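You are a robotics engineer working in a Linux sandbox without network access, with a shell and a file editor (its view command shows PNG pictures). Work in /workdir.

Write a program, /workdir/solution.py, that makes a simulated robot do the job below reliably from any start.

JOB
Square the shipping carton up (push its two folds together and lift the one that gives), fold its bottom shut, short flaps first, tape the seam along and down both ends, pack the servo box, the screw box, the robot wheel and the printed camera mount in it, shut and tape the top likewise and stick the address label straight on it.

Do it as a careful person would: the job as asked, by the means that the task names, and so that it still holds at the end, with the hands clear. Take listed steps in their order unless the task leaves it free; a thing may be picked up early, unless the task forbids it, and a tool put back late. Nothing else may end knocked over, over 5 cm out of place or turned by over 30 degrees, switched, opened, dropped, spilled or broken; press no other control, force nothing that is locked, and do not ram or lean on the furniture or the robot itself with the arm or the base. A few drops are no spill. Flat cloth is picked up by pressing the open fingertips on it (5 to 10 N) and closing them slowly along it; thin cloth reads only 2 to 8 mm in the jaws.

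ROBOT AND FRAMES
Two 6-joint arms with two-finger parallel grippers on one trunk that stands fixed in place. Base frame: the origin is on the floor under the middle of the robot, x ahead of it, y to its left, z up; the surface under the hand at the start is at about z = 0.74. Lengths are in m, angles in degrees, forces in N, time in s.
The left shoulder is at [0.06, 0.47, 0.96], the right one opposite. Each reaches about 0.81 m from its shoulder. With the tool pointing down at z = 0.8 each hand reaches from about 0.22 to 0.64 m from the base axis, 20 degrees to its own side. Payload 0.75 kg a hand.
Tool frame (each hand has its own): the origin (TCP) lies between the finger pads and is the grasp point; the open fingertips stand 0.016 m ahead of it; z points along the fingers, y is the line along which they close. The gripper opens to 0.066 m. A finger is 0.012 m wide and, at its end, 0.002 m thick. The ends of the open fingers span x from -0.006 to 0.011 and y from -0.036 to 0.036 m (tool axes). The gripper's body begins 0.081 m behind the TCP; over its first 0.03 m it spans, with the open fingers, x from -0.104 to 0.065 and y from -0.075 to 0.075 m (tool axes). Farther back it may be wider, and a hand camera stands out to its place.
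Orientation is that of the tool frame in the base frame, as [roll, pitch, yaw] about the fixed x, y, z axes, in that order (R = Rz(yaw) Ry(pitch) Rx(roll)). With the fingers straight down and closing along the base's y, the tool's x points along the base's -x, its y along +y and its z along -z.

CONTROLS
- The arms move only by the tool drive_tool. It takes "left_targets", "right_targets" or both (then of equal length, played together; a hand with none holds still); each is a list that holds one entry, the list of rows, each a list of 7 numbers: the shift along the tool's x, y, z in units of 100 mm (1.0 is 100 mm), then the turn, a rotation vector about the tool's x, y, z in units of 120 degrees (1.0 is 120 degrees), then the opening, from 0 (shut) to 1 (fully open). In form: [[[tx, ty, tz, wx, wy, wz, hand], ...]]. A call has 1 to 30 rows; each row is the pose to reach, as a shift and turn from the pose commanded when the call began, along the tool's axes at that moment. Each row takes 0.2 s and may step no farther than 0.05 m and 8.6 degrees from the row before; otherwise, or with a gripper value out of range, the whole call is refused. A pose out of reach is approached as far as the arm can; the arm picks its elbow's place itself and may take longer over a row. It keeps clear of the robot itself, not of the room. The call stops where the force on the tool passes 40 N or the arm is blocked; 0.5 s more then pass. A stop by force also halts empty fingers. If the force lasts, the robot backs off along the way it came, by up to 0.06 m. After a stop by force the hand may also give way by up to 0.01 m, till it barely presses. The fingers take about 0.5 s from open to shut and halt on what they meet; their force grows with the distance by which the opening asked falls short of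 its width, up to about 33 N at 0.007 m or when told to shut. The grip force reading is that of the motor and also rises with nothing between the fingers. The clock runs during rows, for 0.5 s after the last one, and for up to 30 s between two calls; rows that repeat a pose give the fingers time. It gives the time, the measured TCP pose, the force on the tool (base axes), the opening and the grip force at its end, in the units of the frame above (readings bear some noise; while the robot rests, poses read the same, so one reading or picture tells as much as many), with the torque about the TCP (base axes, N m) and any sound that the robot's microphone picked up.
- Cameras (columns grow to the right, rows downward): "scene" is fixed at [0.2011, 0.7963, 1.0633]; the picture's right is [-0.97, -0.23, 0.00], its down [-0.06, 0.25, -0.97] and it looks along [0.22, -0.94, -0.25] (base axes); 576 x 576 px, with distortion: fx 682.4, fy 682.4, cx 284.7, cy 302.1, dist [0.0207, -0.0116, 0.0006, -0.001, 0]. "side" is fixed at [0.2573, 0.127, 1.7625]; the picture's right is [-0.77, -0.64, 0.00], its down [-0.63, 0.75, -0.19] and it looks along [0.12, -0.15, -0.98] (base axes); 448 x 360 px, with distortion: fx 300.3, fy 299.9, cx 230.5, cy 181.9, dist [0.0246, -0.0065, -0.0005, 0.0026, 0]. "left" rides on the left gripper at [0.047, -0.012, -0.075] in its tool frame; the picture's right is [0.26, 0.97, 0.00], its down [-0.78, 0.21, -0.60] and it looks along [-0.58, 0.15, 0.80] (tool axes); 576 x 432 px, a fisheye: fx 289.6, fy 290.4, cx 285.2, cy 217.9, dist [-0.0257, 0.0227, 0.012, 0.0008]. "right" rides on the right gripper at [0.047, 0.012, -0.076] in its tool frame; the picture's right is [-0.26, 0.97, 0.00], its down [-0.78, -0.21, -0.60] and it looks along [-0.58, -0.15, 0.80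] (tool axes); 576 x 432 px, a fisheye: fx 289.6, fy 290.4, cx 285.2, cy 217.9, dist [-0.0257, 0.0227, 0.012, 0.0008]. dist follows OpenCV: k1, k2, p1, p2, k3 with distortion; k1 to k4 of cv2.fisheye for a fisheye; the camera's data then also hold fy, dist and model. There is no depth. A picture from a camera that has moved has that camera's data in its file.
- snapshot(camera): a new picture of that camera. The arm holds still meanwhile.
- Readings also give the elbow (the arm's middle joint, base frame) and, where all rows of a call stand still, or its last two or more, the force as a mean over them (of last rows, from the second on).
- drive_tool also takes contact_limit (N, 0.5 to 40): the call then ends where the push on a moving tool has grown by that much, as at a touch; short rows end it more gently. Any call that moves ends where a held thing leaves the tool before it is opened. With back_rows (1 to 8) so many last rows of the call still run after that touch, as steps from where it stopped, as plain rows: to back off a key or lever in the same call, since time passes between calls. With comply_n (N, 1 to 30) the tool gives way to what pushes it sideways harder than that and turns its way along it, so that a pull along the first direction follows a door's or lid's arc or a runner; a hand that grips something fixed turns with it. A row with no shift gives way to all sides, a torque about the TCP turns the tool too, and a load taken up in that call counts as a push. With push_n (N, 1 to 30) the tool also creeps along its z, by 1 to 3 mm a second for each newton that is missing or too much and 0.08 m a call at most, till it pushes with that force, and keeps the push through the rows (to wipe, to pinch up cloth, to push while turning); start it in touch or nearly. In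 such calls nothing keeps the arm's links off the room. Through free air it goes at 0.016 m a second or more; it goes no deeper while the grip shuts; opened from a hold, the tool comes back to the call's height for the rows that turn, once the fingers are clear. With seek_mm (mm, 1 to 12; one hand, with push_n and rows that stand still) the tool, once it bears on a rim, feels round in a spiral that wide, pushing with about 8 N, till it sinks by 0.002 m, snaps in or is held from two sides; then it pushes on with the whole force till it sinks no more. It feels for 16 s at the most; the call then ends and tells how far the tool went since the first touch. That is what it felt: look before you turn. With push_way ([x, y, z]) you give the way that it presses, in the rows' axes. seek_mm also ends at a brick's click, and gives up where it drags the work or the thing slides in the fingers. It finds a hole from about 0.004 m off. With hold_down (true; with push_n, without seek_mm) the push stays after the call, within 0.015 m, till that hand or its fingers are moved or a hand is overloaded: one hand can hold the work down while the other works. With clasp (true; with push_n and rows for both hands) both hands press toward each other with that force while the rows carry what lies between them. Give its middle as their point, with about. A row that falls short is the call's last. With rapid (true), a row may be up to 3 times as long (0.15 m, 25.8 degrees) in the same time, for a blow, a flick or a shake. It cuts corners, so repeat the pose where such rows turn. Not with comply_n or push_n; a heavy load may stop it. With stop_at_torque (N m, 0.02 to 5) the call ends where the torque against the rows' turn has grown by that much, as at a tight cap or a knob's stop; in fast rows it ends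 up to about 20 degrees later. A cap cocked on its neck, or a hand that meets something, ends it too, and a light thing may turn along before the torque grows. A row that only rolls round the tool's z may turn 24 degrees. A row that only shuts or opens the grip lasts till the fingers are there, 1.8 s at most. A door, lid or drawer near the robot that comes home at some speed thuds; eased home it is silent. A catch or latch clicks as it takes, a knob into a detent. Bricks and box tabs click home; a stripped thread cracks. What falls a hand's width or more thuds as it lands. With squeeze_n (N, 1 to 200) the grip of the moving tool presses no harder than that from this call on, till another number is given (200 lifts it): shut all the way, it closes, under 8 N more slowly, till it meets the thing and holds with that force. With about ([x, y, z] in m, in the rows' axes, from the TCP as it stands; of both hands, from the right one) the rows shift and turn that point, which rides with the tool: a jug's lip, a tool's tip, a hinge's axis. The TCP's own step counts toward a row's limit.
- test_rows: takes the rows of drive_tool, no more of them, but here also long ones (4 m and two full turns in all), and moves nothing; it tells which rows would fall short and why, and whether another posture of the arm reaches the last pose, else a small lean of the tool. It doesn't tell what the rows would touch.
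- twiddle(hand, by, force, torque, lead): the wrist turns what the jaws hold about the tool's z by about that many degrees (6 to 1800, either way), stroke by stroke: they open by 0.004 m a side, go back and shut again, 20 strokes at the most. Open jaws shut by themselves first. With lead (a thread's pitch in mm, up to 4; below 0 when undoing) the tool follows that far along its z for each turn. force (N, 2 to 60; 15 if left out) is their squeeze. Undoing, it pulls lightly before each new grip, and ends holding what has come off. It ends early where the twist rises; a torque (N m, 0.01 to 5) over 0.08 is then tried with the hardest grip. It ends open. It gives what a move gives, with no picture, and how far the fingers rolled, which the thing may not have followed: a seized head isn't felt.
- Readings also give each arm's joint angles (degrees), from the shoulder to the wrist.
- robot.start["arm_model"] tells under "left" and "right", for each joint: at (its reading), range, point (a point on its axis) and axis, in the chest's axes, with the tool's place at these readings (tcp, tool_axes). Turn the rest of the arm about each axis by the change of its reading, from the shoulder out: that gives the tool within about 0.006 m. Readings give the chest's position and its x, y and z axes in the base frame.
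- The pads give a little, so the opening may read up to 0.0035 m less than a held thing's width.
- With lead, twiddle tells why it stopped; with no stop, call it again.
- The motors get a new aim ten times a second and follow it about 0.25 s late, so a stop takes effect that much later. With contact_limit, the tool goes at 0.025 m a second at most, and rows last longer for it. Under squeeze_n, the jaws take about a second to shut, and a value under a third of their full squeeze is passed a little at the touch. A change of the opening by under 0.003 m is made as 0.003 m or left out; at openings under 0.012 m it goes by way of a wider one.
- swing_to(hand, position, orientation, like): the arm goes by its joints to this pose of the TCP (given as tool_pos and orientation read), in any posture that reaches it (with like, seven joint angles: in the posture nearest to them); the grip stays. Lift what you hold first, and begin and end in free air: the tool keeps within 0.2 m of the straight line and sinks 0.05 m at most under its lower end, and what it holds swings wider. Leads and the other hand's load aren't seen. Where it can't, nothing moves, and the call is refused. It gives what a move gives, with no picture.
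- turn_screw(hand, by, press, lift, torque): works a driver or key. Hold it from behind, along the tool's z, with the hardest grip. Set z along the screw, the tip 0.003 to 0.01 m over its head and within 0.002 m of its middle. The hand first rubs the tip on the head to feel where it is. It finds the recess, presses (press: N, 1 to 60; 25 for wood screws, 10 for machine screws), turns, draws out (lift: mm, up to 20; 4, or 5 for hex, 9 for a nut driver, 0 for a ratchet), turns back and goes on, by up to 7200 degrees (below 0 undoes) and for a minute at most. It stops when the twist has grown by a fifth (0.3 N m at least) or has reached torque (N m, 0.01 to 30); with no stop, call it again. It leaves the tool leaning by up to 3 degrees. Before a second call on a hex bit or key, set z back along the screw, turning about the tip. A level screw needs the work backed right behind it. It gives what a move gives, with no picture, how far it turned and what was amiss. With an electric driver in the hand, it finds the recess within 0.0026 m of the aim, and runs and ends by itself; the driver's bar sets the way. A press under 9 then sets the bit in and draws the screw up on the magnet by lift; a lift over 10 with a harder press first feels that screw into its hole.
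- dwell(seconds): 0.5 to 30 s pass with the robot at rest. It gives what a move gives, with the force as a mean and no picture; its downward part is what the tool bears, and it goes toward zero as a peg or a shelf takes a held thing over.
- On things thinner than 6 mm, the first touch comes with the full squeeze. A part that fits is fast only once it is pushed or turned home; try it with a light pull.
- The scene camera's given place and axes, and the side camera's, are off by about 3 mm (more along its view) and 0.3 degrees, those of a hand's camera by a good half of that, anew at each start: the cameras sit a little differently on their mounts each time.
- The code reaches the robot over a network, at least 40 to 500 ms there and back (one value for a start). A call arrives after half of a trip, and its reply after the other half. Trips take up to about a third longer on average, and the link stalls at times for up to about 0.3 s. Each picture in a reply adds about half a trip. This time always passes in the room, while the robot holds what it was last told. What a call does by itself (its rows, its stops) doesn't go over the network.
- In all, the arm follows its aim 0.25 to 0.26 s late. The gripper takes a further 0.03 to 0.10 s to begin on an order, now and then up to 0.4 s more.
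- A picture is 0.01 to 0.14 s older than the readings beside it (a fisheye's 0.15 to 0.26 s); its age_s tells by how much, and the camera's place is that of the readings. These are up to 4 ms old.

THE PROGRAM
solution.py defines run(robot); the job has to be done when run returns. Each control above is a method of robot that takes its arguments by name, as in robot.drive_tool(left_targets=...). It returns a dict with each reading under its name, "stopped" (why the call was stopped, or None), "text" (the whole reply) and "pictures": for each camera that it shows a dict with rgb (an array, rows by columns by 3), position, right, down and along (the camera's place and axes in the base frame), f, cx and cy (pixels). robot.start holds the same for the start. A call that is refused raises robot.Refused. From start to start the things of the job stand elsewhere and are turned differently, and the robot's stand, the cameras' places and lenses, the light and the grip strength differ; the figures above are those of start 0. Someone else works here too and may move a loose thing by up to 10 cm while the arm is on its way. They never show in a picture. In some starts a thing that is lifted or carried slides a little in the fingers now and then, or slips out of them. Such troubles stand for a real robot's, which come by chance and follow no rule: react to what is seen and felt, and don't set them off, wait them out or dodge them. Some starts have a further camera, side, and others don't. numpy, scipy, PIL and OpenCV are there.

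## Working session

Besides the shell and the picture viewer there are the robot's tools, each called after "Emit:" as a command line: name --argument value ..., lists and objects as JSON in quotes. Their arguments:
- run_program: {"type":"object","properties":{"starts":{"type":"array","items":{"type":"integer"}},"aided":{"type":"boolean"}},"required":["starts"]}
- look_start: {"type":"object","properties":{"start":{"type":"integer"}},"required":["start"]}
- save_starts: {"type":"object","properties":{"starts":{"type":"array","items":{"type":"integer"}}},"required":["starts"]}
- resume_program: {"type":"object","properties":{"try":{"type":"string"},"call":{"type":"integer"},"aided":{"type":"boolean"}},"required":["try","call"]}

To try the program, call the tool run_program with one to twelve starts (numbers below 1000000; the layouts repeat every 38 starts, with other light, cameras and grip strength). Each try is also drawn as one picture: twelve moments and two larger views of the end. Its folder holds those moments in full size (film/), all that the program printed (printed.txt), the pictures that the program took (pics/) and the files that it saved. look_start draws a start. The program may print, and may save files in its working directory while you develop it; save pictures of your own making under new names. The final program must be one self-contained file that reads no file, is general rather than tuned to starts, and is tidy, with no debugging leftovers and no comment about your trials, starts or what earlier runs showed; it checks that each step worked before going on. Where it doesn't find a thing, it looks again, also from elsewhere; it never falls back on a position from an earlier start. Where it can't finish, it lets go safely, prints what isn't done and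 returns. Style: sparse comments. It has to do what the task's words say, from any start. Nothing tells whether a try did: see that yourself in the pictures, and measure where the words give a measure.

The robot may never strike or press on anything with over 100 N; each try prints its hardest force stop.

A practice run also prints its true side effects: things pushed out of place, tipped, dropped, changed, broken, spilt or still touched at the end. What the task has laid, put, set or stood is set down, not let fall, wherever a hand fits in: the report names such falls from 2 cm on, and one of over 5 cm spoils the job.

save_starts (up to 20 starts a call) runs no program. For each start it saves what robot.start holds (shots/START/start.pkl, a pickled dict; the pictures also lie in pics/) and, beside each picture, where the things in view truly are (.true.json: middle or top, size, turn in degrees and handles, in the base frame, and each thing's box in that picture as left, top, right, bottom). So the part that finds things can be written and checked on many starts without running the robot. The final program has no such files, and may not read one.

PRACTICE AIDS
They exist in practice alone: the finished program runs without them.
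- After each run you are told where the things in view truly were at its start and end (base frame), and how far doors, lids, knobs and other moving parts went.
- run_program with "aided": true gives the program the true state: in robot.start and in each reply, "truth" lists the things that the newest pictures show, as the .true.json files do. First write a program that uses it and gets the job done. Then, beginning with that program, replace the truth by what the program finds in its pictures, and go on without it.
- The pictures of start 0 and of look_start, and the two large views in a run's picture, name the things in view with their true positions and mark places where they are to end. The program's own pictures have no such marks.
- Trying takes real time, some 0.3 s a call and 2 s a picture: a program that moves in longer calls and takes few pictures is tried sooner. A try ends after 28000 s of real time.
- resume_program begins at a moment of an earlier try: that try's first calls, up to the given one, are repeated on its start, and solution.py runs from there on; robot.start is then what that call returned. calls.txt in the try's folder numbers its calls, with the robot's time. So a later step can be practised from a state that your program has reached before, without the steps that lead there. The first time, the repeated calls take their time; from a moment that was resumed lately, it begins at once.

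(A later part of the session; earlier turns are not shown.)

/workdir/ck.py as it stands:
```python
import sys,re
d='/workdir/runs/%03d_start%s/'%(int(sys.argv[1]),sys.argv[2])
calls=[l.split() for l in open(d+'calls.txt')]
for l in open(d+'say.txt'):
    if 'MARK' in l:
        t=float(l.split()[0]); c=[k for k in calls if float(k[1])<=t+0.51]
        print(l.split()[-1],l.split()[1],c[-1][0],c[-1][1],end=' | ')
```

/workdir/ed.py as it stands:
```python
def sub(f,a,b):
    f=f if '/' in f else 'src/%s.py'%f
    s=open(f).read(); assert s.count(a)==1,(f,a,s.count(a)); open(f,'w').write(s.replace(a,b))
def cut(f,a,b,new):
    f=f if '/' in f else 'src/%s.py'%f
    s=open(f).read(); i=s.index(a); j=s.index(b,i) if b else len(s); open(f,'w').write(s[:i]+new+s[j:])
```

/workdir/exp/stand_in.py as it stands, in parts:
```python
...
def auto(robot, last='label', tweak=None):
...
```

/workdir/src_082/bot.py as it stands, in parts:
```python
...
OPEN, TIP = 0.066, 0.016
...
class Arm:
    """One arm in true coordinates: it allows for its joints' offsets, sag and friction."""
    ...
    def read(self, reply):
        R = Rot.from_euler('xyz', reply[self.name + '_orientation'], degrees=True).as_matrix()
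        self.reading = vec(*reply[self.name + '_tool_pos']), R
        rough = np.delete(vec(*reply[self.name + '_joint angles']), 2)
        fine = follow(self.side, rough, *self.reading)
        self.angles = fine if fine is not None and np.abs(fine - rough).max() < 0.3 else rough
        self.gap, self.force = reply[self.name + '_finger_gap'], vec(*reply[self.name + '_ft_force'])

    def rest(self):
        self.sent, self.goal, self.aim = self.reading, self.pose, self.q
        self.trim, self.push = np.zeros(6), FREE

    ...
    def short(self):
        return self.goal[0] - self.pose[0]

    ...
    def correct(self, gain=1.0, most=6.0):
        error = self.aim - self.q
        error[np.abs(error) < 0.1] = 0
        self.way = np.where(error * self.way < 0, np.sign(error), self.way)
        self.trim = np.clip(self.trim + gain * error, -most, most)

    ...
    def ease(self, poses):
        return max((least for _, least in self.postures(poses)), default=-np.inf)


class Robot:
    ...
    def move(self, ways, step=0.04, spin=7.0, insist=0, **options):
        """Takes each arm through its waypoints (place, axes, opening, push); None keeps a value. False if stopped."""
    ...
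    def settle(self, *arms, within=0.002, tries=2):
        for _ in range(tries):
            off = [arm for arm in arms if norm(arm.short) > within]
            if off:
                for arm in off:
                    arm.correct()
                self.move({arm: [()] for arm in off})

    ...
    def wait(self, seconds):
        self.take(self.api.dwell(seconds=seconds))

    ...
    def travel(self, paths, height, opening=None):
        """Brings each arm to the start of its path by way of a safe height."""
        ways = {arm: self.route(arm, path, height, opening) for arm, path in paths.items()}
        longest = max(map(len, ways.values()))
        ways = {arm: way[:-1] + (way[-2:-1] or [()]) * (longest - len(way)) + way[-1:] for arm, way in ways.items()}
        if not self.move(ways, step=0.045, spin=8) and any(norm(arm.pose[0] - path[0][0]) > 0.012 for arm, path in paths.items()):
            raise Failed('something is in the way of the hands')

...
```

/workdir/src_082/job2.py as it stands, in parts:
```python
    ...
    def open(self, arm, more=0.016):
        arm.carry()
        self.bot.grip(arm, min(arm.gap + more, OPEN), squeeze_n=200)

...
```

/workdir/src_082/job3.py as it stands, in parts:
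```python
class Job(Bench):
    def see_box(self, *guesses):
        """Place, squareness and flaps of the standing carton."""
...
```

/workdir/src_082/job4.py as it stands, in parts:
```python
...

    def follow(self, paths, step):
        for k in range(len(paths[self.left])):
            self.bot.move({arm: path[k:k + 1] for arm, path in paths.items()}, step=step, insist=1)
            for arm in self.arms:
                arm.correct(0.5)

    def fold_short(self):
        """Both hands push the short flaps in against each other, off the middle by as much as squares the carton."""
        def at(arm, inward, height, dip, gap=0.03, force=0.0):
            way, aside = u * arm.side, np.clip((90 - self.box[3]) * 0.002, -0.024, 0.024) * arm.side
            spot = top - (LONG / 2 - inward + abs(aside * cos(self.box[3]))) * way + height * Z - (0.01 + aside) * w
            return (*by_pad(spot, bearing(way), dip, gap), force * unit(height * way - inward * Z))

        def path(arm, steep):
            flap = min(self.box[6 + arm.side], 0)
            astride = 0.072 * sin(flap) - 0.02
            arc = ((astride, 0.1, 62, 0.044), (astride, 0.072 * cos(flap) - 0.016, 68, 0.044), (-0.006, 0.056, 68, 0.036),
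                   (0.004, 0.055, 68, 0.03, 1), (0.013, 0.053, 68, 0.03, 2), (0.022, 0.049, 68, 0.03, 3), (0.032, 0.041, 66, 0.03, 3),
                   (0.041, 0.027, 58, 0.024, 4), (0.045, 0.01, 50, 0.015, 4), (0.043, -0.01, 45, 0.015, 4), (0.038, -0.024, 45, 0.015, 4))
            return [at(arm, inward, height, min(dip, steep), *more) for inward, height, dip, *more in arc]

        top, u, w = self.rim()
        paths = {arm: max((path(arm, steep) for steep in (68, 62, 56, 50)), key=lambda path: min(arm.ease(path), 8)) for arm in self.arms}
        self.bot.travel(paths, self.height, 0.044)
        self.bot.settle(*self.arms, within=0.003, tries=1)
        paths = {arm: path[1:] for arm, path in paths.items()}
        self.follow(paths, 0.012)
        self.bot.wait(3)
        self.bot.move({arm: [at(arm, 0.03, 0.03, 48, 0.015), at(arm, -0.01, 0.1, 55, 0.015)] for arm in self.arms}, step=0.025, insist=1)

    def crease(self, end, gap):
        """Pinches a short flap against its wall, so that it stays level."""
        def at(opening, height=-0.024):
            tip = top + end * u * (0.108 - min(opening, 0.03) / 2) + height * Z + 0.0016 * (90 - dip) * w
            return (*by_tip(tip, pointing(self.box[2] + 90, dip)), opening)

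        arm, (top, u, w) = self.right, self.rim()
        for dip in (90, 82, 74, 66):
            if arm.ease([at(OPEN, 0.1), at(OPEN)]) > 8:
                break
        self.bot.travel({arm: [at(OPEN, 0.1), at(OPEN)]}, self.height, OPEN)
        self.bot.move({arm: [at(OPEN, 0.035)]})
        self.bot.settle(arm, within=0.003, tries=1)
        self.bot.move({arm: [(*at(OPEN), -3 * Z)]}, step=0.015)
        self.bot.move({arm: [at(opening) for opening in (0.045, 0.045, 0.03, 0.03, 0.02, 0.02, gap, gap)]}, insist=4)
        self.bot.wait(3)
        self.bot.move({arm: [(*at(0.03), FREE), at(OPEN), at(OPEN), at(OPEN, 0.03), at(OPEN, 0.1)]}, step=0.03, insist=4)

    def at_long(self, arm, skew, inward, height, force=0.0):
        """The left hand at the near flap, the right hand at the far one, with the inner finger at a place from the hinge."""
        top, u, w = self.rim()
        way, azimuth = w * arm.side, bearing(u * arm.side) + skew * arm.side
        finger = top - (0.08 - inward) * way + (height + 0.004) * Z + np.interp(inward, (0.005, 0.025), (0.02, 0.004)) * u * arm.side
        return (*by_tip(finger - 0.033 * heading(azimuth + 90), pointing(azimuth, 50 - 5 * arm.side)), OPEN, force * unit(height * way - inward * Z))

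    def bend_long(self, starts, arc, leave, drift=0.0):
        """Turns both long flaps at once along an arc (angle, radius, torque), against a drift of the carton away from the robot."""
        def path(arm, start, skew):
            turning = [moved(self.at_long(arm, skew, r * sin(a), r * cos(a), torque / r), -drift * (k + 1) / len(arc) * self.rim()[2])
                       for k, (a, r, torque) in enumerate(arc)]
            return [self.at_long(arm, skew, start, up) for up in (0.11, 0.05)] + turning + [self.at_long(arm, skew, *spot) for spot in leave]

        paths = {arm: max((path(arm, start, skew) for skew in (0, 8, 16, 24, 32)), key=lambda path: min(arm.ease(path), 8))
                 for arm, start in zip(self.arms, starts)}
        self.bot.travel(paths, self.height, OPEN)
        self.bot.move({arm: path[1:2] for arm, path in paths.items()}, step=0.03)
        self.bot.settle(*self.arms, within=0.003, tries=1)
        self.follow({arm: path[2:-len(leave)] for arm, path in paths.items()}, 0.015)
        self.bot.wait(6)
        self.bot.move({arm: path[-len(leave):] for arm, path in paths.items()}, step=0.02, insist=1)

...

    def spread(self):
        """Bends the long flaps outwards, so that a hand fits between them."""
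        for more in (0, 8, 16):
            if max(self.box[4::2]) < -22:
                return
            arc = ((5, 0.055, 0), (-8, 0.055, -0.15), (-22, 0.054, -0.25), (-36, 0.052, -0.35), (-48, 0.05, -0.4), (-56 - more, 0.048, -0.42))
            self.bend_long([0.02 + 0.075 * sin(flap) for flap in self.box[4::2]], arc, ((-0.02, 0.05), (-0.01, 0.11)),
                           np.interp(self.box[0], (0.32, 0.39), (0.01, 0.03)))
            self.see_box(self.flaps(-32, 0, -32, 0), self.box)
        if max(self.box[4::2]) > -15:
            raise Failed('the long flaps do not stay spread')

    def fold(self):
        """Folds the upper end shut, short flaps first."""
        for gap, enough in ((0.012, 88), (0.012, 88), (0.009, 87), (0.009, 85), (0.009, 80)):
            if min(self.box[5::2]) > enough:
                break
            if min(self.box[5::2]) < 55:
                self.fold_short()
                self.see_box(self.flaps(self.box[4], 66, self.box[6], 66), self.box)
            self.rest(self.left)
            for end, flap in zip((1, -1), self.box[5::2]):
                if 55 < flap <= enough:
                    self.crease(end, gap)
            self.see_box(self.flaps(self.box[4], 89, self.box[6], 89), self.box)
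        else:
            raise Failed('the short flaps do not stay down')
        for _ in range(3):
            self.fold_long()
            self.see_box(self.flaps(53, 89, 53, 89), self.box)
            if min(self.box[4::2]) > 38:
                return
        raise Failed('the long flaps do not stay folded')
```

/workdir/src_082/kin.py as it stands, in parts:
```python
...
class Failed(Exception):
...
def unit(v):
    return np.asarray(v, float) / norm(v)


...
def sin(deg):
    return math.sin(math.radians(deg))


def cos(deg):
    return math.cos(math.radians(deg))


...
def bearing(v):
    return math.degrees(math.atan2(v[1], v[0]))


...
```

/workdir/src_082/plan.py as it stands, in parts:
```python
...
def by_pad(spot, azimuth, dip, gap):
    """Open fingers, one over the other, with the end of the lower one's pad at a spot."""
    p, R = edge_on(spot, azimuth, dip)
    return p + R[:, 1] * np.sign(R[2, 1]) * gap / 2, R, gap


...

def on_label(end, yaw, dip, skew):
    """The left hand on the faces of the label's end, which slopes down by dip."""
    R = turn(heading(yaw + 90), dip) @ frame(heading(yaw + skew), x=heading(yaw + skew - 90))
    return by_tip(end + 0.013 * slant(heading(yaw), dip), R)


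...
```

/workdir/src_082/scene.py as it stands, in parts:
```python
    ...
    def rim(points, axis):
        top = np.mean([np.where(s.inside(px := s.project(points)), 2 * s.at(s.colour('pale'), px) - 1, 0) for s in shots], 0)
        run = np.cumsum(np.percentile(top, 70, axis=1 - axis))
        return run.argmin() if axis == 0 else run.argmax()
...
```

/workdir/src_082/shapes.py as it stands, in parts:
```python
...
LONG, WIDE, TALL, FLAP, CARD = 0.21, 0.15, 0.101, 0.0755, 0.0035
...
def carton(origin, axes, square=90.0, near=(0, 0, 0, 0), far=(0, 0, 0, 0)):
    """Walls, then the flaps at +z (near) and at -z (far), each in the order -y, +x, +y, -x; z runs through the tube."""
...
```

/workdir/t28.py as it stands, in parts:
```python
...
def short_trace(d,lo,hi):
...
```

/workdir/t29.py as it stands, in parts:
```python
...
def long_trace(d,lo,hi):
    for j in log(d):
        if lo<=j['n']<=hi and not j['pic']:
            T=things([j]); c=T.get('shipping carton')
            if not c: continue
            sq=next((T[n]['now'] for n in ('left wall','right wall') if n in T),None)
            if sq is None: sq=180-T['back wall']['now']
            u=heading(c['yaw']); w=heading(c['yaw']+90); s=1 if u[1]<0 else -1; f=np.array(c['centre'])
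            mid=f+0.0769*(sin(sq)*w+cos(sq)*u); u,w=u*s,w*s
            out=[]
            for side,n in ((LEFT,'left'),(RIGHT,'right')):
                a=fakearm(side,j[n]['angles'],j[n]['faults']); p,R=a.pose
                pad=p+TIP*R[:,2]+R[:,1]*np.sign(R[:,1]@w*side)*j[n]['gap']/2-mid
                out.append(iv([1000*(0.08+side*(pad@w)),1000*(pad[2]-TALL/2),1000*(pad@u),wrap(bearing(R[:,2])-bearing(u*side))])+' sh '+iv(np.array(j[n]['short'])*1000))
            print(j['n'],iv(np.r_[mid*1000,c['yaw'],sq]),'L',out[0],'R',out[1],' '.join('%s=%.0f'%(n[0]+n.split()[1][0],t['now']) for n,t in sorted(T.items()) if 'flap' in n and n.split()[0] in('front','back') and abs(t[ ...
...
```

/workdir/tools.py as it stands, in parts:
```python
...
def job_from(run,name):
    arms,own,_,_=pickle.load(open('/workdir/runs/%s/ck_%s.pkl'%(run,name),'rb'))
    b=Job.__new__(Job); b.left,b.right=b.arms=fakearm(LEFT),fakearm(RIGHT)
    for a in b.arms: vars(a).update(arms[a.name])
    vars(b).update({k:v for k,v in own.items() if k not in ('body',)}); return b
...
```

```bash
cd /workdir && python3 - <<'E'
from ed import *
cut('job4','    def follow(','    def crease(','''    def follow(self, paths, step):
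        """Goes from pose to pose, correcting on the way; gives up where a hand is held up."""
        for poses in zip(*paths.values()):
            self.bot.move({arm: [pose] for arm, pose in zip(paths, poses)}, step=step, insist=1)
            if min(arm.short[2] for arm in paths) < -0.03:
                return
            for arm in paths:
                arm.correct(0.5)

    def fold_short(self, arm):
        """One hand pushes a short flap in and the other backs the opposite wall, off the middle by as much as squares the carton."""
        def at(hand, inward, height, dip, gap, force=0.0):
            way, aside = u * hand.side, np.clip((90 - self.box[3]) * 0.002, -0.024, 0.024) * hand.side
            spot = top - (LONG / 2 - inward + abs(aside * cos(self.box[3]))) * way + height * Z - (0.01 + aside) * w
            return (*by_pad(spot, bearing(way), dip, gap), force * unit(height * way - inward * Z))

        def path(hand, spots):
            flap, (_, _, *hold) = min(self.box[6 + hand.side], 0), spots[0]
            astride = [(0.072 * sin(flap) - 0.02, height, *hold) for height in (0.1, 0.072 * cos(flap) - 0.016)]
            return max(([at(hand, inward, height, min(dip, steep), *more) for inward, height, dip, *more in astride + spots]
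                        for steep in (68, 62, 56, 50)), key=lambda poses: min(hand.ease(poses), 8))

        (top, u, w), other = self.rim(), self.other(arm)
        folding = path(arm, [(-0.006, 0.056, 68, 0.044), (0.004, 0.055, 68, 0.044, 1), (0.013, 0.053, 68, 0.044, 2), (0.022, 0.049, 68, 0.044, 3),
                             (0.032, 0.041, 66, 0.044, 3), (0.041, 0.027, 58, 0.04, 4), (0.045, 0.01, 50, 0.028, 4),
                             (0.043, -0.01, 45, 0.015, 4), (0.038, -0.024, 45, 0.015, 4), (0.03, 0.03, 48, 0.015), (-0.01, 0.1, 55, 0.015)])
        backing = path(other, [(-0.012, 0, 55, OPEN), (-0.002, -0.014, 55, OPEN)])
        self.bot.travel({arm: folding, other: backing}, self.height, 0.044)
        self.bot.settle(arm, other, within=0.003, tries=1)
        self.follow({arm: folding[:2] + folding[1:3], other: backing}, 0.015)
        self.follow({arm: folding[3:-2]}, 0.012)
        self.bot.wait(3)
        self.bot.move({arm: folding[-2:], other: backing[-2::-2]}, step=0.025, insist=1)

''')
cut('job4','    def bend_long(','    def spread(','''    def come_to_long(self, spots):
        """Lowers both hands beside the long flaps, turned as little as their reach allows; gives their further paths."""
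        paths = {arm: max(([self.at_long(arm, skew, *spot) for spot in [(own[0][0], 0.11)] + own] for skew in (0, 8, 16, 24, 32)),
                          key=lambda path: min(arm.ease(path), 8)) for arm, own in spots.items()}
        self.bot.travel(paths, self.height, OPEN)
        self.bot.move({arm: path[1:2] for arm, path in paths.items()}, step=0.03)
        self.bot.settle(*self.arms, within=0.003)
        return {arm: path[2:] for arm, path in paths.items()}

    def fold_long(self, arm):
        """One hand folds a long flap and the other backs the opposite side: low on its flap, or on the wall if that is folded."""
        arc = ((-25, 0.054, 0), (-10, 0.052, 0.1), (5, 0.052, 0.15), (18, 0.052, 0.22), (30, 0.05, 0.33), (42, 0.048, 0.42), (55, 0.045, 0.44),
               (68, 0.042, 0.38), (82, 0.04, 0.4), (92, 0.04, 0.5))
        other, flaps = self.other(arm), dict(zip(self.arms, self.box[4::2]))
        starts = {hand: (min(-0.02, -0.015 + 0.075 * sin(flap)), 0.05) for hand, flap in flaps.items()}
        backing = [(-0.015, 0), (-0.003, -0.012)] if flaps[other] > 30 else [(-0.01, 0.045), (0.003, 0.028)]
        paths = self.come_to_long({arm: [starts[arm]] + swinging([point for point in arc if point[0] > min(flaps[arm], 0) - 5])
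                                   + [(0.04, 0.03), (0.025, 0.06), (0, 0.11)], other: [starts[other]] + backing + [(-0.02, 0.03), (-0.02, 0.11)]})
        self.follow({other: paths[other][:2]}, 0.015)
        self.follow({arm: paths[arm][:-3]}, 0.015)
        self.bot.wait(6)
        self.bot.move({arm: paths[arm][-3:], other: paths[other][-2:]}, step=0.02, insist=1)

''')
cut('job4','    def spread(','    def fold(','''    def spread(self):
        """Bends the long flaps outwards, so that a hand fits between them."""
        for more in (0, 8, 16):
            if max(self.box[4::2]) < -22:
                return
            arc = ((5, 0.055, 0), (-8, 0.055, -0.15), (-22, 0.054, -0.25), (-36, 0.052, -0.35), (-48, 0.05, -0.4), (-56 - more, 0.048, -0.42))
            paths = self.come_to_long({arm: [(0.02 + 0.075 * sin(flap), 0.05)] + swinging(arc) + [(-0.02, 0.05), (-0.01, 0.11)]
                                       for arm, flap in zip(self.arms, self.box[4::2])})
            self.follow({arm: path[:-2] for arm, path in paths.items()}, 0.015)
            self.bot.wait(6)
            self.bot.move({arm: path[-2:] for arm, path in paths.items()}, step=0.02, insist=1)
            self.see_box(self.flaps(-32, 0, -32, 0), self.box)
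        if max(self.box[4::2]) > -15:
            raise Failed('the long flaps do not stay spread')

''')
cut('job4','    def fold(','', '''    def see_flap(self, index, angle):
        """Looks at the carton after one of its flaps was to be turned to an angle."""
        self.see_box(np.where(np.arange(8) == index, angle, self.box), self.box)

    def fold(self):
        """Folds the upper end shut, short flaps first."""
        for gap, enough in ((0.012, 88), (0.012, 88), (0.009, 87), (0.009, 85), (0.009, 80)):
            if min(self.box[5::2]) > enough:
                break
            for arm in self.arms:
                if self.box[6 + arm.side] < 55:
                    self.fold_short(arm)
                    self.see_flap(6 + arm.side, 66)
            if min(self.box[5::2]) > 55:
                self.rest(self.left)
                for end, flap in zip((1, -1), self.box[5::2]):
                    if flap <= enough:
                        self.crease(end, gap)
                self.see_box(self.flaps(self.box[4], 89, self.box[6], 89), self.box)
        else:
            raise Failed('the short flaps do not stay down')
        for arm in self.arms[::-1] * 3:
            if self.box[5 - arm.side] < 38:
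                self.fold_long(arm)
                self.see_flap(5 - arm.side, 53)
        if min(self.box[4::2]) < 38:
            raise Failed('the long flaps do not stay folded')
''')
sub('plan','''def on_label(''','''def swinging(arc):
    """Places from a hinge (inward, upward) and forces for the angles, radii and torques of an arc."""
    return [(radius * sin(angle), radius * cos(angle), torque / radius) for angle, radius, torque in arc]


def on_label(''')
E
sed -n '/MARK upright/,/MARK packed/p' runs/082_start29/say.txt | cut -c1-150 | head -20; for s in 15 25 27 31 32 33 35; do grep "MARK upright" -B1 -A2 runs/082_start$s/say.txt | grep "stand\|spread" | cut -c1-90; done
```

```text
615 #458 MARK upright
639 #472 fit 420,-124,-88,88,-27,0,-8,1 share 0.93 (339,-126,792 92) btf=-12 fbf=90 ftf=-25 lw=92 rbf=91
662 #486 fit 458,-119,-96,87,-29,0,-12,1 share 0.89 (378,-110,792 84) btf=-14 ftf=-27 lbf=94 lw=92 rbf=90
685 #500 fit 461,-113,-100,88,-48,0,-29,2 share 0.92 (383,-98,792 80) btf=-31 fbf=90 ftf=-47 lbf=94 lw=92 rbf=90
685 #500 spread (383,-98,792 80) btf=-31 fbf=90 ftf=-47 lbf=94 lw=92 rbf=90
718 #513 search
718 #513 nudge
722 #516 fit 461,-113,-100,88,-50,1,-28,2 share 0.92 (383,-98,792 80) btf=-31 ftf=-47 lbf=94 lw=92 rbf=90
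722 #516 spread (383,-98,792 80) btf=-31 ftf=-47 lbf=94 lw=92 rbf=90
755 #528 search
755 #528 nudge
758 #531 fit 461,-113,-100,87,-48,1,-28,1 share 0.89 (383,-98,792 80) btf=-31 ftf=-47 lbf=94 lw=92 rbf=90
758 #531 spread (383,-98,792 80) btf=-31 ftf=-47 lbf=94 lw=92 rbf=90
792 #543 search
792 #543 nudge
796 #546 fit 461,-113,-100,88,-50,0,-29,2 share 0.95 (383,-98,792 80) btf=-31 ftf=-47 lbf=94 lw=92 rbf=90
796 #546 spread (383,-98,792 80) btf=-31 ftf=-47 lbf=94 lw=92 rbf=90
829 #558 search
829 #558 nudge
832 #561 fit 461,-113,-100,88,-50,1,-29,1 share 0.87 (383,-98,792 80) btf=-31 ftf=-47 lbf=94 lw=92 rbf=90
561 #361 stand (306,-153,792 99) fbf=90 lw=88 rbf=90
651 #408 stand (305,-144,792 98) fbf=90 lw=92 rbf=90
678 #422 spread (323,-132,792 92) btf=-27 fbf=90 ftf=-30 lw=92 rbf=90
616 #406 stand (276,-157,792 98) lbf=90 lw=88 rbf=90
648 #389 stand (301,-137,792 99) fbf=90 lw=92 rbf=90
679 #499 stand (280,-169,792 100) fbf=90 lw=92 rbf=90
702 #513 spread (302,-151,792 93) btf=-27 fbf=90 ftf=-30 lw=92 rbf=90
671 #498 stand (281,-155,792 98) lbf=90 lw=88 rbf=90
615 #370 stand (288,-155,792 98) lbf=91 lw=88 rbf=90
643 #384 spread (286,-159,792 99) btf=-34 ftf=-40 lbf=91 lw=88 rbf=90
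```

```bash
cd /workdir && python3 - <<'E'
from t29 import *
for s,lo,hi in ((29,459,469),(29,474,483),(35,371,381)):
    print(s); long_trace('runs/082_start%d'%s,lo,hi)
E
```

```text
29
459 228,-156,792,98,92 L 173,120,9,0 sh 3,3,-4 R -133,123,-9,0 sh 1,0,-7 bb=90 fb=90
460 228,-156,792,98,92 L 174,61,8,0 sh 3,2,-4 R -138,66,-10,-1 sh -3,-1,-10 bb=90 fb=90
461 228,-156,792,98,92 L 181,57,5,1 sh -4,-1,-1 R -132,56,-10,1 sh 3,-1,0 bb=90 fb=90
462 225,-159,792,99,92 L 163,62,15,0 sh -2,-2,-1 R -149,61,-23,0 sh 2,-2,0 bb=90 fb=90
463 223,-159,792,99,92 L 156,60,16,1 sh -11,-3,0 R -158,61,-23,0 sh 3,-2,0 bb=90 bt=-6 fb=90 ft=-6
464 221,-157,792,98,92 L 150,59,16,3 sh -20,-4,-3 R -168,59,-25,1 sh 1,-2,-2 bb=90 bt=-17 fb=90 ft=-14
465 221,-157,792,98,92 L 122,52,18,1 sh -7,-2,-4 R -176,52,-25,0 sh -1,-2,-4 bb=90 bt=-28 fb=90 ft=-44
466 235,-153,818,97,92 L 39,4,23,-3 sh 49,6,9 R -170,10,-16,0 sh -8,8,3 bb=90 bt=-12 ft=-28
467 238,-143,801,95,92 L 63,18,31,2 sh 16,1,6 R -160,21,-18,3 sh -4,5,2 bb=90 bt=-12 ft=-28
468 237,-143,800,95,92 L 64,16,30,2 sh 16,0,8 R -160,22,-18,3 sh -3,5,2 bb=90 bt=-12 ft=-28
469 262,-132,792,92,92 L 126,121,32,7 sh -13,-2,-5 R -124,117,-29,6 sh 3,-4,-2 bb=90 bt=-12 ft=-25
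29
474 262,-132,792,92,92 L 150,62,18,1 sh -7,0,-6 R -150,65,-20,-1 sh -1,-1,-10 bb=90 bt=-12 fb=90 ft=-25
475 262,-132,792,92,92 L 144,55,16,0 sh 0,-1,0 R -148,55,-17,0 sh 0,2,1 bb=90 bt=-12 fb=90 ft=-25
476 262,-132,792,92,92 L 160,60,15,0 sh -3,-2,0 R -147,59,-23,1 sh 0,-1,2 bb=90 bt=-12 fb=90 ft=-25
477 255,-133,792,92,92 L 136,60,22,-1 sh 11,5,0 R -164,61,-20,0 sh -2,4,0 bb=90 bt=-13 fb=90 ft=-28
478 257,-129,792,91,92 L 126,55,22,1 sh 1,1,1 R -168,58,-22,1 sh -1,1,-2 bb=90 bt=-19 fb=90 ft=-38
479 256,-128,792,91,92 L 117,48,21,1 sh -4,-1,1 R -173,51,-23,1 sh 1,0,-3 bb=90 bt=-25 fb=90 ft=-50
480 256,-128,792,91,92 L 92,41,25,0 sh 9,2,-2 R -176,45,-24,1 sh 0,-1,-6 bb=90 bt=-32 fb=90 ft=-66
481 276,-113,794,87,92 L 62,21,37,4 sh 11,-1,4 R -159,27,-23,4 sh -4,2,-3 bb=90 bt=-20 ft=-31
482 275,-113,794,87,92 L 63,18,36,4 sh 11,-2,7 R -160,27,-23,4 sh -4,2,-3 bb=90 bt=-20 ft=-31
483 301,-105,792,84,92 L 125,118,34,9 sh -12,-3,-3 R -125,112,-27,8 sh 2,-2,4 bb=90 bt=-14 ft=-27
35
371 211,-163,792,98,88 L 174,122,3,0 sh 1,2,-6 R -127,122,-15,-1 sh 3,-2,-6 bb=90 fb=90
372 211,-163,792,98,88 L 173,62,4,0 sh 2,3,-5 R -131,64,-15,-1 sh -1,-2,-8 bb=90 fb=90
373 211,-163,792,98,88 L 178,56,-1,0 sh -3,-2,0 R -130,55,-12,-1 sh 0,1,1 bb=90 fb=90
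374 210,-163,792,98,88 L 153,62,17,1 sh -4,0,-1 R -140,62,-19,-1 sh -1,3,-1 bb=90 fb=90
375 205,-162,792,98,88 L 148,57,16,0 sh -10,-3,3 R -152,59,-20,0 sh 1,0,1 bb=90 bt=-6 fb=90 ft=-5
376 205,-159,792,97,88 L 141,57,16,3 sh -18,-5,0 R -159,58,-23,1 sh 2,0,-2 bb=90 bt=-15 fb=90 ft=-12
377 204,-162,792,98,88 L 122,49,16,1 sh -13,-4,-1 R -172,54,-21,-1 sh -1,-1,-6 bb=90 bt=-28 fb=90 ft=-36
378 193,-166,792,98,88 L 113,40,17,0 sh -2,0,0 R -186,41,-23,-1 sh -1,0,-1 bb=90 bt=-48 fb=90 ft=-51
379 186,-168,792,98,88 L 107,34,16,-1 sh 4,1,-1 R -193,33,-22,-1 sh -2,1,0 bb=90 bt=-59 fb=90 ft=-60
380 186,-167,792,98,88 L 77,32,18,-3 sh 33,5,1 R -194,32,-21,-2 sh -2,1,1 bb=90 bt=-61 fb=90 ft=-73
381 210,-168,792,99,88 L 121,115,17,-3 sh 17,6,0 R -158,115,-22,-2 sh 1,0,1 bb=90 bt=-34 fb=90 ft=-40
```

```bash
cd /workdir && python3 - <<'E'
from ed import *
cut('job4','    def come_to_long(','    def see_flap(','''    def bend_long(self, arm, starts, arc, leave, backing):
        """One hand turns a long flap along an arc (angle, radius, torque) while the other keeps the carton from following."""
        def path(hand, spots):
            spots = [(starts[hand], 0.11), (starts[hand], 0.05), *spots]
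            return max(([self.at_long(hand, skew, *spot) for spot in spots] for skew in (0, 8, 16, 24, 32)), key=lambda poses: min(hand.ease(poses), 8))

        other = self.other(arm)
        turning = path(arm, [(r * sin(a), r * cos(a), torque / r) for a, r, torque in arc] + leave)
        holding = path(other, backing)
        self.bot.travel({arm: turning, other: holding}, self.height, OPEN)
        self.bot.move({arm: turning[1:2], other: holding[1:2]}, step=0.03)
        self.bot.settle(arm, other, within=0.003)
        self.follow({other: holding[2:]}, 0.015)
        self.follow({arm: turning[2:-len(leave)]}, 0.015)
        self.bot.wait(6)
        self.bot.move({arm: turning[-len(leave):], other: holding[:0:-1]}, step=0.02, insist=1)
        self.bot.move({other: holding[:1]})

    def fold_long(self, arm):
        """The backing hand bears low on its flap, or on the wall if that flap is folded."""
        arc = ((-25, 0.054, 0), (-10, 0.052, 0.1), (5, 0.052, 0.15), (18, 0.052, 0.22), (30, 0.05, 0.33), (42, 0.048, 0.42), (55, 0.045, 0.44),
               (68, 0.042, 0.38), (82, 0.04, 0.4), (92, 0.04, 0.5))
        flaps = dict(zip(self.arms, self.box[4::2]))
        self.bend_long(arm, {hand: min(-0.02, -0.015 + 0.075 * sin(flap)) for hand, flap in flaps.items()},
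                       [point for point in arc if point[0] > min(flaps[arm], 0) - 5], [(0.04, 0.03), (0.025, 0.06), (0, 0.11)],
                       [(-0.015, 0), (-0.003, -0.012)] if flaps[self.other(arm)] > 30 else [(-0.01, 0.042), (0.003, 0.028)])
        self.see_flap(5 - arm.side, 53)

    def spread(self):
        """Bends the long flaps outwards, so that a hand fits between them."""
        for more, arm in itertools.product((0, 8, 16), self.arms[::-1]):
            flaps = dict(zip(self.arms, self.box[4::2]))
            if flaps[arm] > -22:
                arc = ((5, 0.055, 0), (-8, 0.055, -0.15), (-22, 0.054, -0.25), (-36, 0.052, -0.33), (-48, 0.05, -0.36), (-57 - more, 0.048, -0.36))
                low = flaps[self.other(arm)] - 6
                self.bend_long(arm, {hand: 0.02 + 0.075 * sin(flap) for hand, flap in flaps.items()}, arc, [(-0.02, 0.05), (-0.01, 0.11)],
                               [(0.027 * sin(low) + 0.01, 0.027 * cos(low)), (0.027 * sin(low), 0.027 * cos(low), -2)])
                self.see_flap(5 - arm.side, -32)
        if max(self.box[4::2]) > -15:
            raise Failed('the long flaps do not stay spread')

''')
sub('job4','''                self.fold_long(arm)
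                self.see_flap(5 - arm.side, 53)
''','''                self.fold_long(arm)
''')
sub('job4','''                    self.fold_short(arm)
                    self.see_flap(6 + arm.side, 66)
''','''                    self.fold_short(arm)
''')
sub('job4','''other: backing[-2::-2]}, step=0.025, insist=1)
''','''other: backing[-2::-2]}, step=0.025, insist=1)
        self.see_flap(6 + arm.side, 66)
''')
sub('job4',"        holding = path(other, backing)","        backing = path(other, backing)")
s=open('src/job4.py').read(); open('src/job4.py','w').write(s.replace('holding','backing'))
cut('plan','def swinging(','def on_label(','')
sub('t29.py',"mid=f+0.0769*(sin(sq)*w+cos(sq)*u);","mid=f+0.0769*(sin(sq)*w*(1 if f[2]>0.83 else -1)+cos(sq)*u);") if 0 else None
for f in ('t28.py','t29.py'):
    sub('./'+f,"mid=f+0.0769*(sin(sq)*w+cos(sq)*u);","mid=f+0.0769*(sin(sq)*w*(1 if f[2]>0.83 else -1)+cos(sq)*u);")
E
cat > exp/r2.py <<'E'


def run(robot):
    global TRIES
    TRIES = 1
    auto(robot, 'folded')
E
cat > t27.py <<'E'
from tools import *
class Fake:
    def __getattr__(s,n): return lambda *a,**k: True
    def travel(s,paths,*a): print({a.name:(round(a.ease(p)),round(bearing(p[0][1][:,2])),round(np.degrees(np.arcsin(-p[0][1][2,2])))) for a,p in paths.items()})
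Arm.correct=lambda *a:None
for run,ck in (('082_start28','stood'),('082_start29','upright')):
    b=job_from(run,ck); b.bot=Fake(); b.see_box=lambda *g:setattr(b,'box',g[0]); print(b.box)
    if ck=='upright': b.spread()
    b.fold()
E
python3 t27.py 2>&1 | tail -22; ./b.sh exp/stand_in.py exp/r2.py
```

```text
[  0.386   -0.1261 -81.9919  80.7198  -0.0783  -0.3442  -0.5127   0.0093]
{'left': (22, -82, 68), 'right': (48, 98, 55)}
{'right': (46, 98, 68), 'left': (35, -82, 55)}
{'left': (44, -25, 85)}
{'right': (37, 8, 90)}
{'right': (20, 8, 82)}
{'right': (18, 98, 55), 'left': (29, -82, 45)}
{'left': (26, -82, 45), 'right': (18, 98, 55)}
[  0.3826  -0.1322 -81.6111  88.456    0.8156   1.6651   1.2011   0.8777]
{'right': (23, 98, 55), 'left': (20, -82, 45)}
{'left': (17, -82, 45), 'right': (28, 98, 55)}
{'left': (17, -82, 68), 'right': (45, 98, 55)}
{'right': (46, 98, 68), 'left': (28, -82, 55)}
{'left': (44, -25, 85)}
{'right': (47, 8, 90)}
{'right': (27, 8, 90)}
{'right': (20, 98, 55), 'left': (20, -82, 45)}
{'left': (18, -82, 45), 'right': (26, 98, 55)}
```

Emit:
resume_program --try "082_start28" --call 108 --aided true

```text
start 28: the program ran to its end; ended at 322 s after 105 calls; force stops 0; side effects: none; picture: runs/083_start28/film.png
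truly, at the start (base frame, m): shipping carton middle [0.493, -0.221, 0.742], turned -81.0 degrees; servo box middle [0.352, 0.21, 0.754], turned 108.0 degrees; shipping carton inside top [0.449, -0.229, 0.818], turned -81.0 degrees; screw box middle [0.467, 0.227, 0.756], turned -164.0 degrees; robot wheel middle [0.512, -0.061, 0.751], turned -104.0 degrees; printed camera mount middle [0.406, -0.01, 0.757], turned -66.0 degrees; address label middle [0.557, 0.072, 0.815], turned -63.0 degrees; shipping carton left bottom flap middle [0.404, -0.206, 0.748], turned to 0.0 degrees (shut 90.0, open 0.0); shipping carton front bottom flap middle [0.405, -0.236, 0.742], turned to 0.0 degrees (shut 90.0, open 0.0); shipping carton left wall middle [0.488, -0.192, 0.748], turned to 2.0 degrees (shut 90.0, open 0.0); label feeder middle [0.581, 0.084, 0.777], turned -63.0 degrees; shipping carton back bottom flap middle [0.43, -0.384, 0.751], turned to 0.0 degrees (shut 90.0, open 0.0); shipping carton right bottom flap middle [0.438, -0.413, 0.744], turned to -0.0 degrees (shut 90.0, open 0.0); shipping carton back wall middle [0.517, -0.369, 0.751], turned to 178.0 degrees (shut 90.0, open 0.0); shipping carton left top flap middle [0.572, -0.178, 0.748], turned to 0.0 degrees (shut 90.0, open 0.0); shipping carton front top flap middle [0.581, -0.207, 0.742], turned to 0.0 degrees (shut 90.0, open 0.0)
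truly, at the end (base frame, m): shipping carton middle [0.322, -0.109, 0.866], turned -109.0 degrees; servo box middle [0.352, 0.21, 0.754], turned 108.0 degrees; shipping carton inside top [0.395, -0.134, 0.911], turned -109.0 degrees; screw box middle [0.467, 0.227, 0.756], turned -164.0 degrees; robot wheel middle [0.568, 0.248, 0.751], turned -163.0 degrees; printed camera mount middle [0.453, 0.137, 0.757], turned 33.0 degrees; address label middle [0.557, 0.072, 0.815], turned -63.0 degrees; shipping carton right bottom flap middle [0.372, -0.202, 0.913], turned to 90.8 degrees (shut 90.0, open 0.0); shipping carton right wall middle [0.358, -0.238, 0.866], turned to 87.7 degrees (shut 90.0, open 0.0); shipping carton front bottom flap middle [0.351, -0.119, 0.94], turned to 52.5 degrees (shut 90.0, open 0.0); shipping carton back bottom flap middle [0.437, -0.155, 0.94], turned to 52.3 degrees (shut 90.0, open 0.0); shipping carton right top flap middle [0.358, -0.238, 0.782], turned to 0.0 degrees (shut 90.0, open 0.0); shipping carton back wall middle [0.465, -0.165, 0.866], turned to 92.3 degrees (shut 90.0, open 0.0); shipping carton left bottom flap middle [0.415, -0.072, 0.914], turned to 88.7 degrees (shut 90.0, open 0.0); shipping carton front top flap middle [0.323, -0.109, 0.778], turned to 1.5 degrees (shut 90.0, open 0.0); shipping carton back top flap middle [0.465, -0.165, 0.778], turned to 1.0 degrees (shut 90.0, open 0.0)
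truly, parts that move: shipping carton left bottom flap turns from 90 (shut) to 0 (open) degrees: 0 at the start, 0 to 159.5 on the way, 88.7 at the end; shipping carton front bottom flap turns from 90 (shut) to 0 (open) degrees: 0 at the start, 0 to 90.3 on the way, 52.5 at the end; shipping carton left wall turns from 90 (shut) to 0 (open) degrees: 2 at the start, 2 to 135 on the way, 87.7 at the end; shipping carton back bottom flap turns from 90 (shut) to 0 (open) degrees: 0 at the start, -10.4 to 90.3 on the way, 52.3 at the end; shipping carton right bottom flap turns from 90 (shut) to 0 (open) degrees: -0 at the start, -0.1 to 156 on the way, 90.8 at the end; shipping carton back wall turns from 90 (shut) to 0 (open) degrees: 178 at the start, 45 to 178 on the way, 92.3 at the end; shipping carton left top flap turns from 90 (shut) to 0 (open) degrees: 0 at the start, 0 to 0 on the way, -0 at the end; shipping carton front top flap turns from 90 (shut) to 0 (open) degrees: 0 at the start, -0.3 to 2.8 on the way, 1.5 at the end
```

```bash
cd /workdir; cut -c1-150 runs/083*/say.txt
```

```text
165 #0 RESUME 082_start28 stood 0.0008
194 #129 fit 384,-113,-85,89,-1,0,0,65 share 0.92 (302,-118,866 -85) lbf=65 lw=89
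194 #129 fold_short (302,-118,866 -85) lbf=65 lw=89
221 #148 fit 387,-136,-86,89,1,64,0,65 share 0.94 (304,-139,866 -86) lbf=64 lw=88 rbf=64
221 #148 fold_short (304,-139,866 -86) lbf=64 lw=88 rbf=64
238 #155 crease (300,-141,866 -85) lbf=64 lw=88 rbf=91
245 #159 STOP stopped in row 8 (right hand): the held thing left the tool; the commanded pose is now the
252 #162 crease (304,-140,866 -84) lbf=87 lw=88 rbf=91
255 #165 fit 386,-137,-83,89,0,92,0,88 share 0.88 (304,-140,866 -84) lbf=87 lw=88 rbf=91
282 #185 fit 396,-151,-98,88,3,85,54,92 share 0.92 (315,-135,866 -98) bbf=52 lbf=90 lw=87 rbf=91
282 #185 fold_long (315,-135,866 -98) bbf=52 lbf=90 lw=87 rbf=91
310 #205 fit 400,-138,-109,88,50,86,54,91 share 0.89 (322,-109,866 -109) bbf=52 fbf=52 lbf=89 lw=88 rbf=91
310 #205 fold_long (322,-109,866 -109) bbf=52 fbf=52 lbf=89 lw=88 rbf=91
310 #205 MARK folded
```

```bash
cd /workdir && python3 - <<'E'
from t28 import *
from t29 import long_trace
d='runs/083_start28'
short_trace(d,112,126); short_trace(d,133,145); long_trace(d,167,202)
E
```

```text
112 381,-125,866,-82,80 L -18,97,-23 R -14,105,14 
113 381,-125,866,-82,80 L -18,96,-22 R -23,98,14 
114 381,-125,866,-82,80 L -17,55,-22 R -24,56,13 
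115 381,-125,866,-82,80 L -19,55,-24 R -14,0,15 
116 381,-128,866,-82,80 L -5,55,-24 R -3,-14,13 lb=1
117 382,-128,866,-82,86 L 1,55,-24 R -5,-14,13 lb=5
118 383,-129,866,-82,89 L 8,54,-24 R -5,-15,12 lb=10
119 383,-130,866,-82,89 L 16,52,-24 R -4,-15,12 lb=20
120 383,-130,866,-82,90 L 26,43,-25 R -5,-15,12 lb=34
121 383,-131,866,-82,90 L 35,32,-25 R -5,-15,12 lb=50
122 382,-131,867,-82,91 L 41,15,-24 R -5,-16,13 lb=71
123 381,-127,870,-82,91 L 41,-15,-25 R -7,-19,12 lb=109
124 382,-127,870,-82,91 L 40,-17,-25 R -6,-20,11 lb=112
125 382,-127,870,-82,91 L 40,-17,-25 R -6,-20,11 lb=113
126 379,-113,866,-85,89 L -1,97,-27 R -35,101,20 lb=65
133 379,-113,866,-85,89 L -19,52,-6 R -19,56,-2 lb=65
134 379,-113,866,-85,89 L -12,1,-6 R -20,56,-1 lb=65
135 379,-116,866,-85,89 L -4,-13,-4 R -4,57,-2 lb=66
136 379,-116,866,-85,89 L -3,-14,-4 R 3,56,-1 lb=66 rb=7
137 379,-116,866,-85,89 L -3,-14,-4 R 12,54,-1 lb=66 rb=16
138 380,-116,866,-85,89 L -4,-14,-5 R 23,50,-1 lb=66 rb=27
139 380,-116,866,-85,89 L -3,-14,-5 R 34,43,0 lb=66 rb=40
140 378,-116,866,-86,90 L -3,-14,-5 R 47,26,-2 lb=66 rb=61
141 378,-116,866,-86,90 L -3,-14,-5 R 54,11,-2 lb=66 rb=77
142 380,-125,867,-86,89 L -12,-15,-7 R 54,-10,-2 lb=65 rb=99
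143 380,-127,867,-86,89 L -13,-15,-7 R 51,-22,0 lb=65 rb=112
144 380,-127,867,-86,89 L -13,-15,-7 R 51,-22,0 lb=65 rb=112
145 381,-136,866,-86,88 L -43,100,-10 R 10,97,0 lb=64 rb=64
167 381,-135,866,-84,88 L -15,60,24,1 sh 1,1,-5 R -28,71,-19,-1 sh -3,0,-18 
168 381,-135,866,-84,88 L -17,55,25,1 sh 2,1,0 R -23,50,-18,1 sh 2,1,4 
169 381,-135,866,-84,88 L -17,53,24,0 sh 3,1,1 R -25,52,-19,1 sh 1,0,2 
170 384,-134,866,-84,88 L -13,47,25,0 sh 6,1,-1 R -22,52,-18,1 sh 1,0,2 fb=3
171 390,-134,866,-88,90 L -8,30,31,3 sh 9,2,2 R -15,53,-25,5 sh 0,0,2 bb=5 fb=5
172 385,-137,866,-92,92 L -2,29,35,7 sh 10,3,2 R 1,56,-28,8 sh -5,4,0 bb=12 fb=9
173 381,-141,866,-94,92 L 0,29,35,9 sh 13,4,2 R 13,54,-28,10 sh -1,0,-1 bb=19 fb=11
174 375,-146,866,-95,90 L 3,29,33,10 sh 16,5,2 R 15,50,-27,11 sh -1,-2,-3 bb=23 fb=12 ft=3
175 375,-145,866,-94,90 L 2,29,32,8 sh 17,5,2 R 24,45,-24,11 sh 2,-2,-5 bb=35 fb=12 ft=3
176 378,-145,866,-94,90 L 1,29,32,9 sh 15,5,3 R 36,34,-25,12 sh 5,-4,-4 bb=55 bt=3 fb=10
177 384,-144,867,-94,89 L 0,28,31,9 sh 10,3,3 R 43,18,-24,12 sh 5,-5,1 bb=75 bt=7 fb=9
178 386,-145,867,-94,88 L -1,29,30,9 sh 9,3,2 R 45,7,-24,12 sh 4,-5,2 bb=88 bt=8 fb=8
179 388,-145,866,-94,88 L -2,29,30,9 sh 8,3,3 R 44,6,-23,10 sh 1,-4,-3 bb=90 bt=10 fb=6
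180 389,-145,866,-94,88 L -2,29,30,9 sh 7,3,2 R 45,6,-23,10 sh 1,-3,-3 bb=90 bt=10 fb=7
181 391,-149,866,-98,87 L -8,59,31,15 sh -10,-1,-4 R 8,111,-45,14 sh -5,7,3 bb=52
182 391,-149,866,-98,87 L -8,118,32,15 sh -9,0,-4 R 7,111,-46,14 sh -6,6,3 bb=52 bt=2
183 391,-149,866,-98,87 L 11,198,-167,37 sh -7,-3,-5 R 184,219,74,-38 sh -1,6,-1 bb=52
186 391,-149,866,-98,87 L -13,118,21,1 sh -2,0,-3 R -24,117,-14,-1 sh 2,4,-3 bb=52 bt=2
187 391,-149,866,-98,87 L -13,57,21,0 sh -2,0,-3 R -27,62,-17,-1 sh -1,2,-9 bb=52 bt=2
188 391,-149,866,-98,87 L -15,55,22,0 sh 0,1,-1 R -25,51,-20,0 sh 0,-1,3 bb=52 bt=2
189 391,-149,866,-98,87 L -15,55,22,0 sh 0,0,-1 R -23,53,-19,1 sh 2,-1,1 bb=52 bt=2
190 391,-149,866,-98,87 L -15,55,22,0 sh 0,1,-1 R -21,7,-18,0 sh 0,1,-3 bb=52 bt=2
191 390,-149,866,-98,87 L -14,55,22,0 sh 0,1,-1 R -11,-4,-19,-1 sh -1,0,-5 bb=52 bt=2 fb=2
192 390,-154,873,-100,88 L 6,54,23,1 sh 4,3,-6 R -13,-11,-24,0 sh -4,4,-5 bb=52 fb=11
193 392,-147,876,-105,88 L 22,50,24,7 sh 1,2,-7 R -12,-13,-24,5 sh -5,5,-5 bb=52 bt=2 fb=18
194 395,-142,869,-108,88 L 27,48,25,10 sh 3,2,-3 R -9,-6,-23,8 sh -5,5,-5 bb=52 bt=7 fb=25
195 396,-142,866,-109,88 L 32,45,25,11 sh 5,1,-5 R -8,-3,-24,9 sh -5,6,-5 bb=52 bt=7 fb=33
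196 396,-139,866,-109,87 L 43,35,24,12 sh -2,1,-4 R -7,-3,-22,9 sh -5,5,-6 bb=52 bt=5 fb=56
197 395,-137,866,-109,87 L 49,19,22,12 sh -4,-1,1 R -7,-3,-21,9 sh -3,3,-6 bb=52 bt=3 fb=79
198 394,-136,866,-109,87 L 51,10,23,12 sh -4,-1,-1 R -7,-3,-21,10 sh -3,2,-6 bb=52 bt=2 fb=90
199 394,-136,866,-109,87 L 50,10,23,11 sh -4,-1,-7 R -7,-2,-21,9 sh -3,2,-6 bb=52 bt=2 fb=90
200 395,-136,866,-109,88 L 50,11,23,11 sh -4,-2,-8 R -7,-2,-21,9 sh -3,2,-6 bb=52 bt=2 fb=90
201 394,-137,866,-109,88 L 14,105,47,11 sh -2,1,9 R -21,55,-25,11 sh 0,1,-1 bb=52 fb=52
202 394,-137,866,-109,88 L 14,105,47,11 sh -2,1,8 R -22,114,-25,11 sh -1,1,0 bb=52 fb=52
```

```bash
cd /workdir && grep -n "def seal" -A32 src/job5.py; grep -n "turn_box" src/*.py
```

```text
183:    def seal(self):
184-        """Tapes one half of the seam, turns the carton round and tapes the other."""
185-        for attempt in range(6):
186-            left, right = self.see_tape() if attempt or min(self.box[4::2]) > 72 else (False, False)
187-            if left and right:
188-                self.taped = True
189-                return
190-            self.turn_box(-93, right)
191-            self.hold_shut()
192-            self.take_gun()
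193-            self.tape()
194-            self.lay_gun()
195-        raise Failed('the seam could not be taped')
src/job5.py:190:            self.turn_box(-93, right)
src/job6.py:23:    def turn_box(self, yaw, about=False):
src/job6.py:51:        self.turn_box(-83)
```

```bash
cd /workdir && python3 - <<'E'
from ed import *
sub('job4',"(0.005, 0.025), (0.02, 0.004))","(0.005, 0.025), (0.026, 0.004))")
sub('job4',"[(-0.015, 0), (-0.003, -0.012)]","[(-0.018, 0), (-0.015, -0.018), (-0.004, -0.018)]")
E
grep -v " fit \|spread" runs/082_start33/say.txt | cut -c1-170 | sed -n '1,16p;/MARK upright/,$p'; python3 ck.py 082 29
```

```text
17 #14 MARK survey
33 #25 pick l servo True (0, 90) 296,8,66 296,8,794
35 #26 STOP stopped in row 5 (left hand): the held thing left the tool; the commanded pose is now the 
35 #26 FAILED Failed('something slipped out of the left hand') line 2222, in _moved line 399, in move line 427, in play line 439, in went
35 #26 MARK failed_square
92 #68 pick l servo True (0, 90) 294,6,68 295,5,793
101 #74 shift l servo True (0, 90) 435,180,0 439,179,754
114 #86 pick l robot True (30, 102) 430,28,45 431,24,793
122 #90 shift l robot True (30, 102) 435,280,0 435,277,751
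134 #97 drag
164 #125 bend
199 #157 bend
252 #195 bend
255 #198 MARK square
276 #212 stand (273,-122,866 -82) lw=78
276 #212 MARK stood
671 #498 MARK upright
746 #544 pick l servo True (0, 90) 435,182,-1 441,180,796
748 #545 STOP stopped in row 3 (left hand): the held thing left the tool; the commanded pose is now the 
748 #545 FAILED Failed('something slipped out of the left hand') line 2222, in _moved line 399, in move line 427, in play line 439, in went
748 #545 MARK failed_packed
814 #592 pick l servo True (0, 90) 430,183,3 433,181,793
824 #597 shift l servo True (0, 90) 275,55,90 280,50,769
839 #606 pick r servo False (0, 90) 283,82,-1 280,50,769
845 #608 FAILED Failed('the servo box is out of reach')
928 #660 pick r servo False (0, 90) 285,84,-1 280,50,769
934 #662 FAILED Failed('the servo box is out of reach')
1022 #719 pick r servo True (0, 90) 283,52,79 286,50,813
1035 #728 lower servo box True -2,1,0 402,-131,-88,93,-46,0,-24,2 (328,-138,799 92) bbf=90 btf=-24 fbf=90 lbf=90 lw=88 rbf=90
1076 #754 pick l screw True (180, 90) 271,108,89 276,110,794
1084 #760 shift l screw True (180, 90) 275,55,60 279,59,756
1104 #777 pick r screw True (0, 90) 278,62,60 281,61,800
1106 #778 STOP stopped in row 4 (right hand): the held thing left the tool; the commanded pose is now the
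1106 #778 FAILED Failed('something slipped out of the right hand') line 2222, in _moved line 399, in move line 427, in play line 439, in went
survey #14 14 17.3 | square #129 129 172.3 | stood #142 142 193.2 | folded #206 206 303.9 | sealed #416 416 551.1 | tipped #445 444 594.5 | upright #458 458 615.5 | failed_packed #591 591 906.0 | 
```

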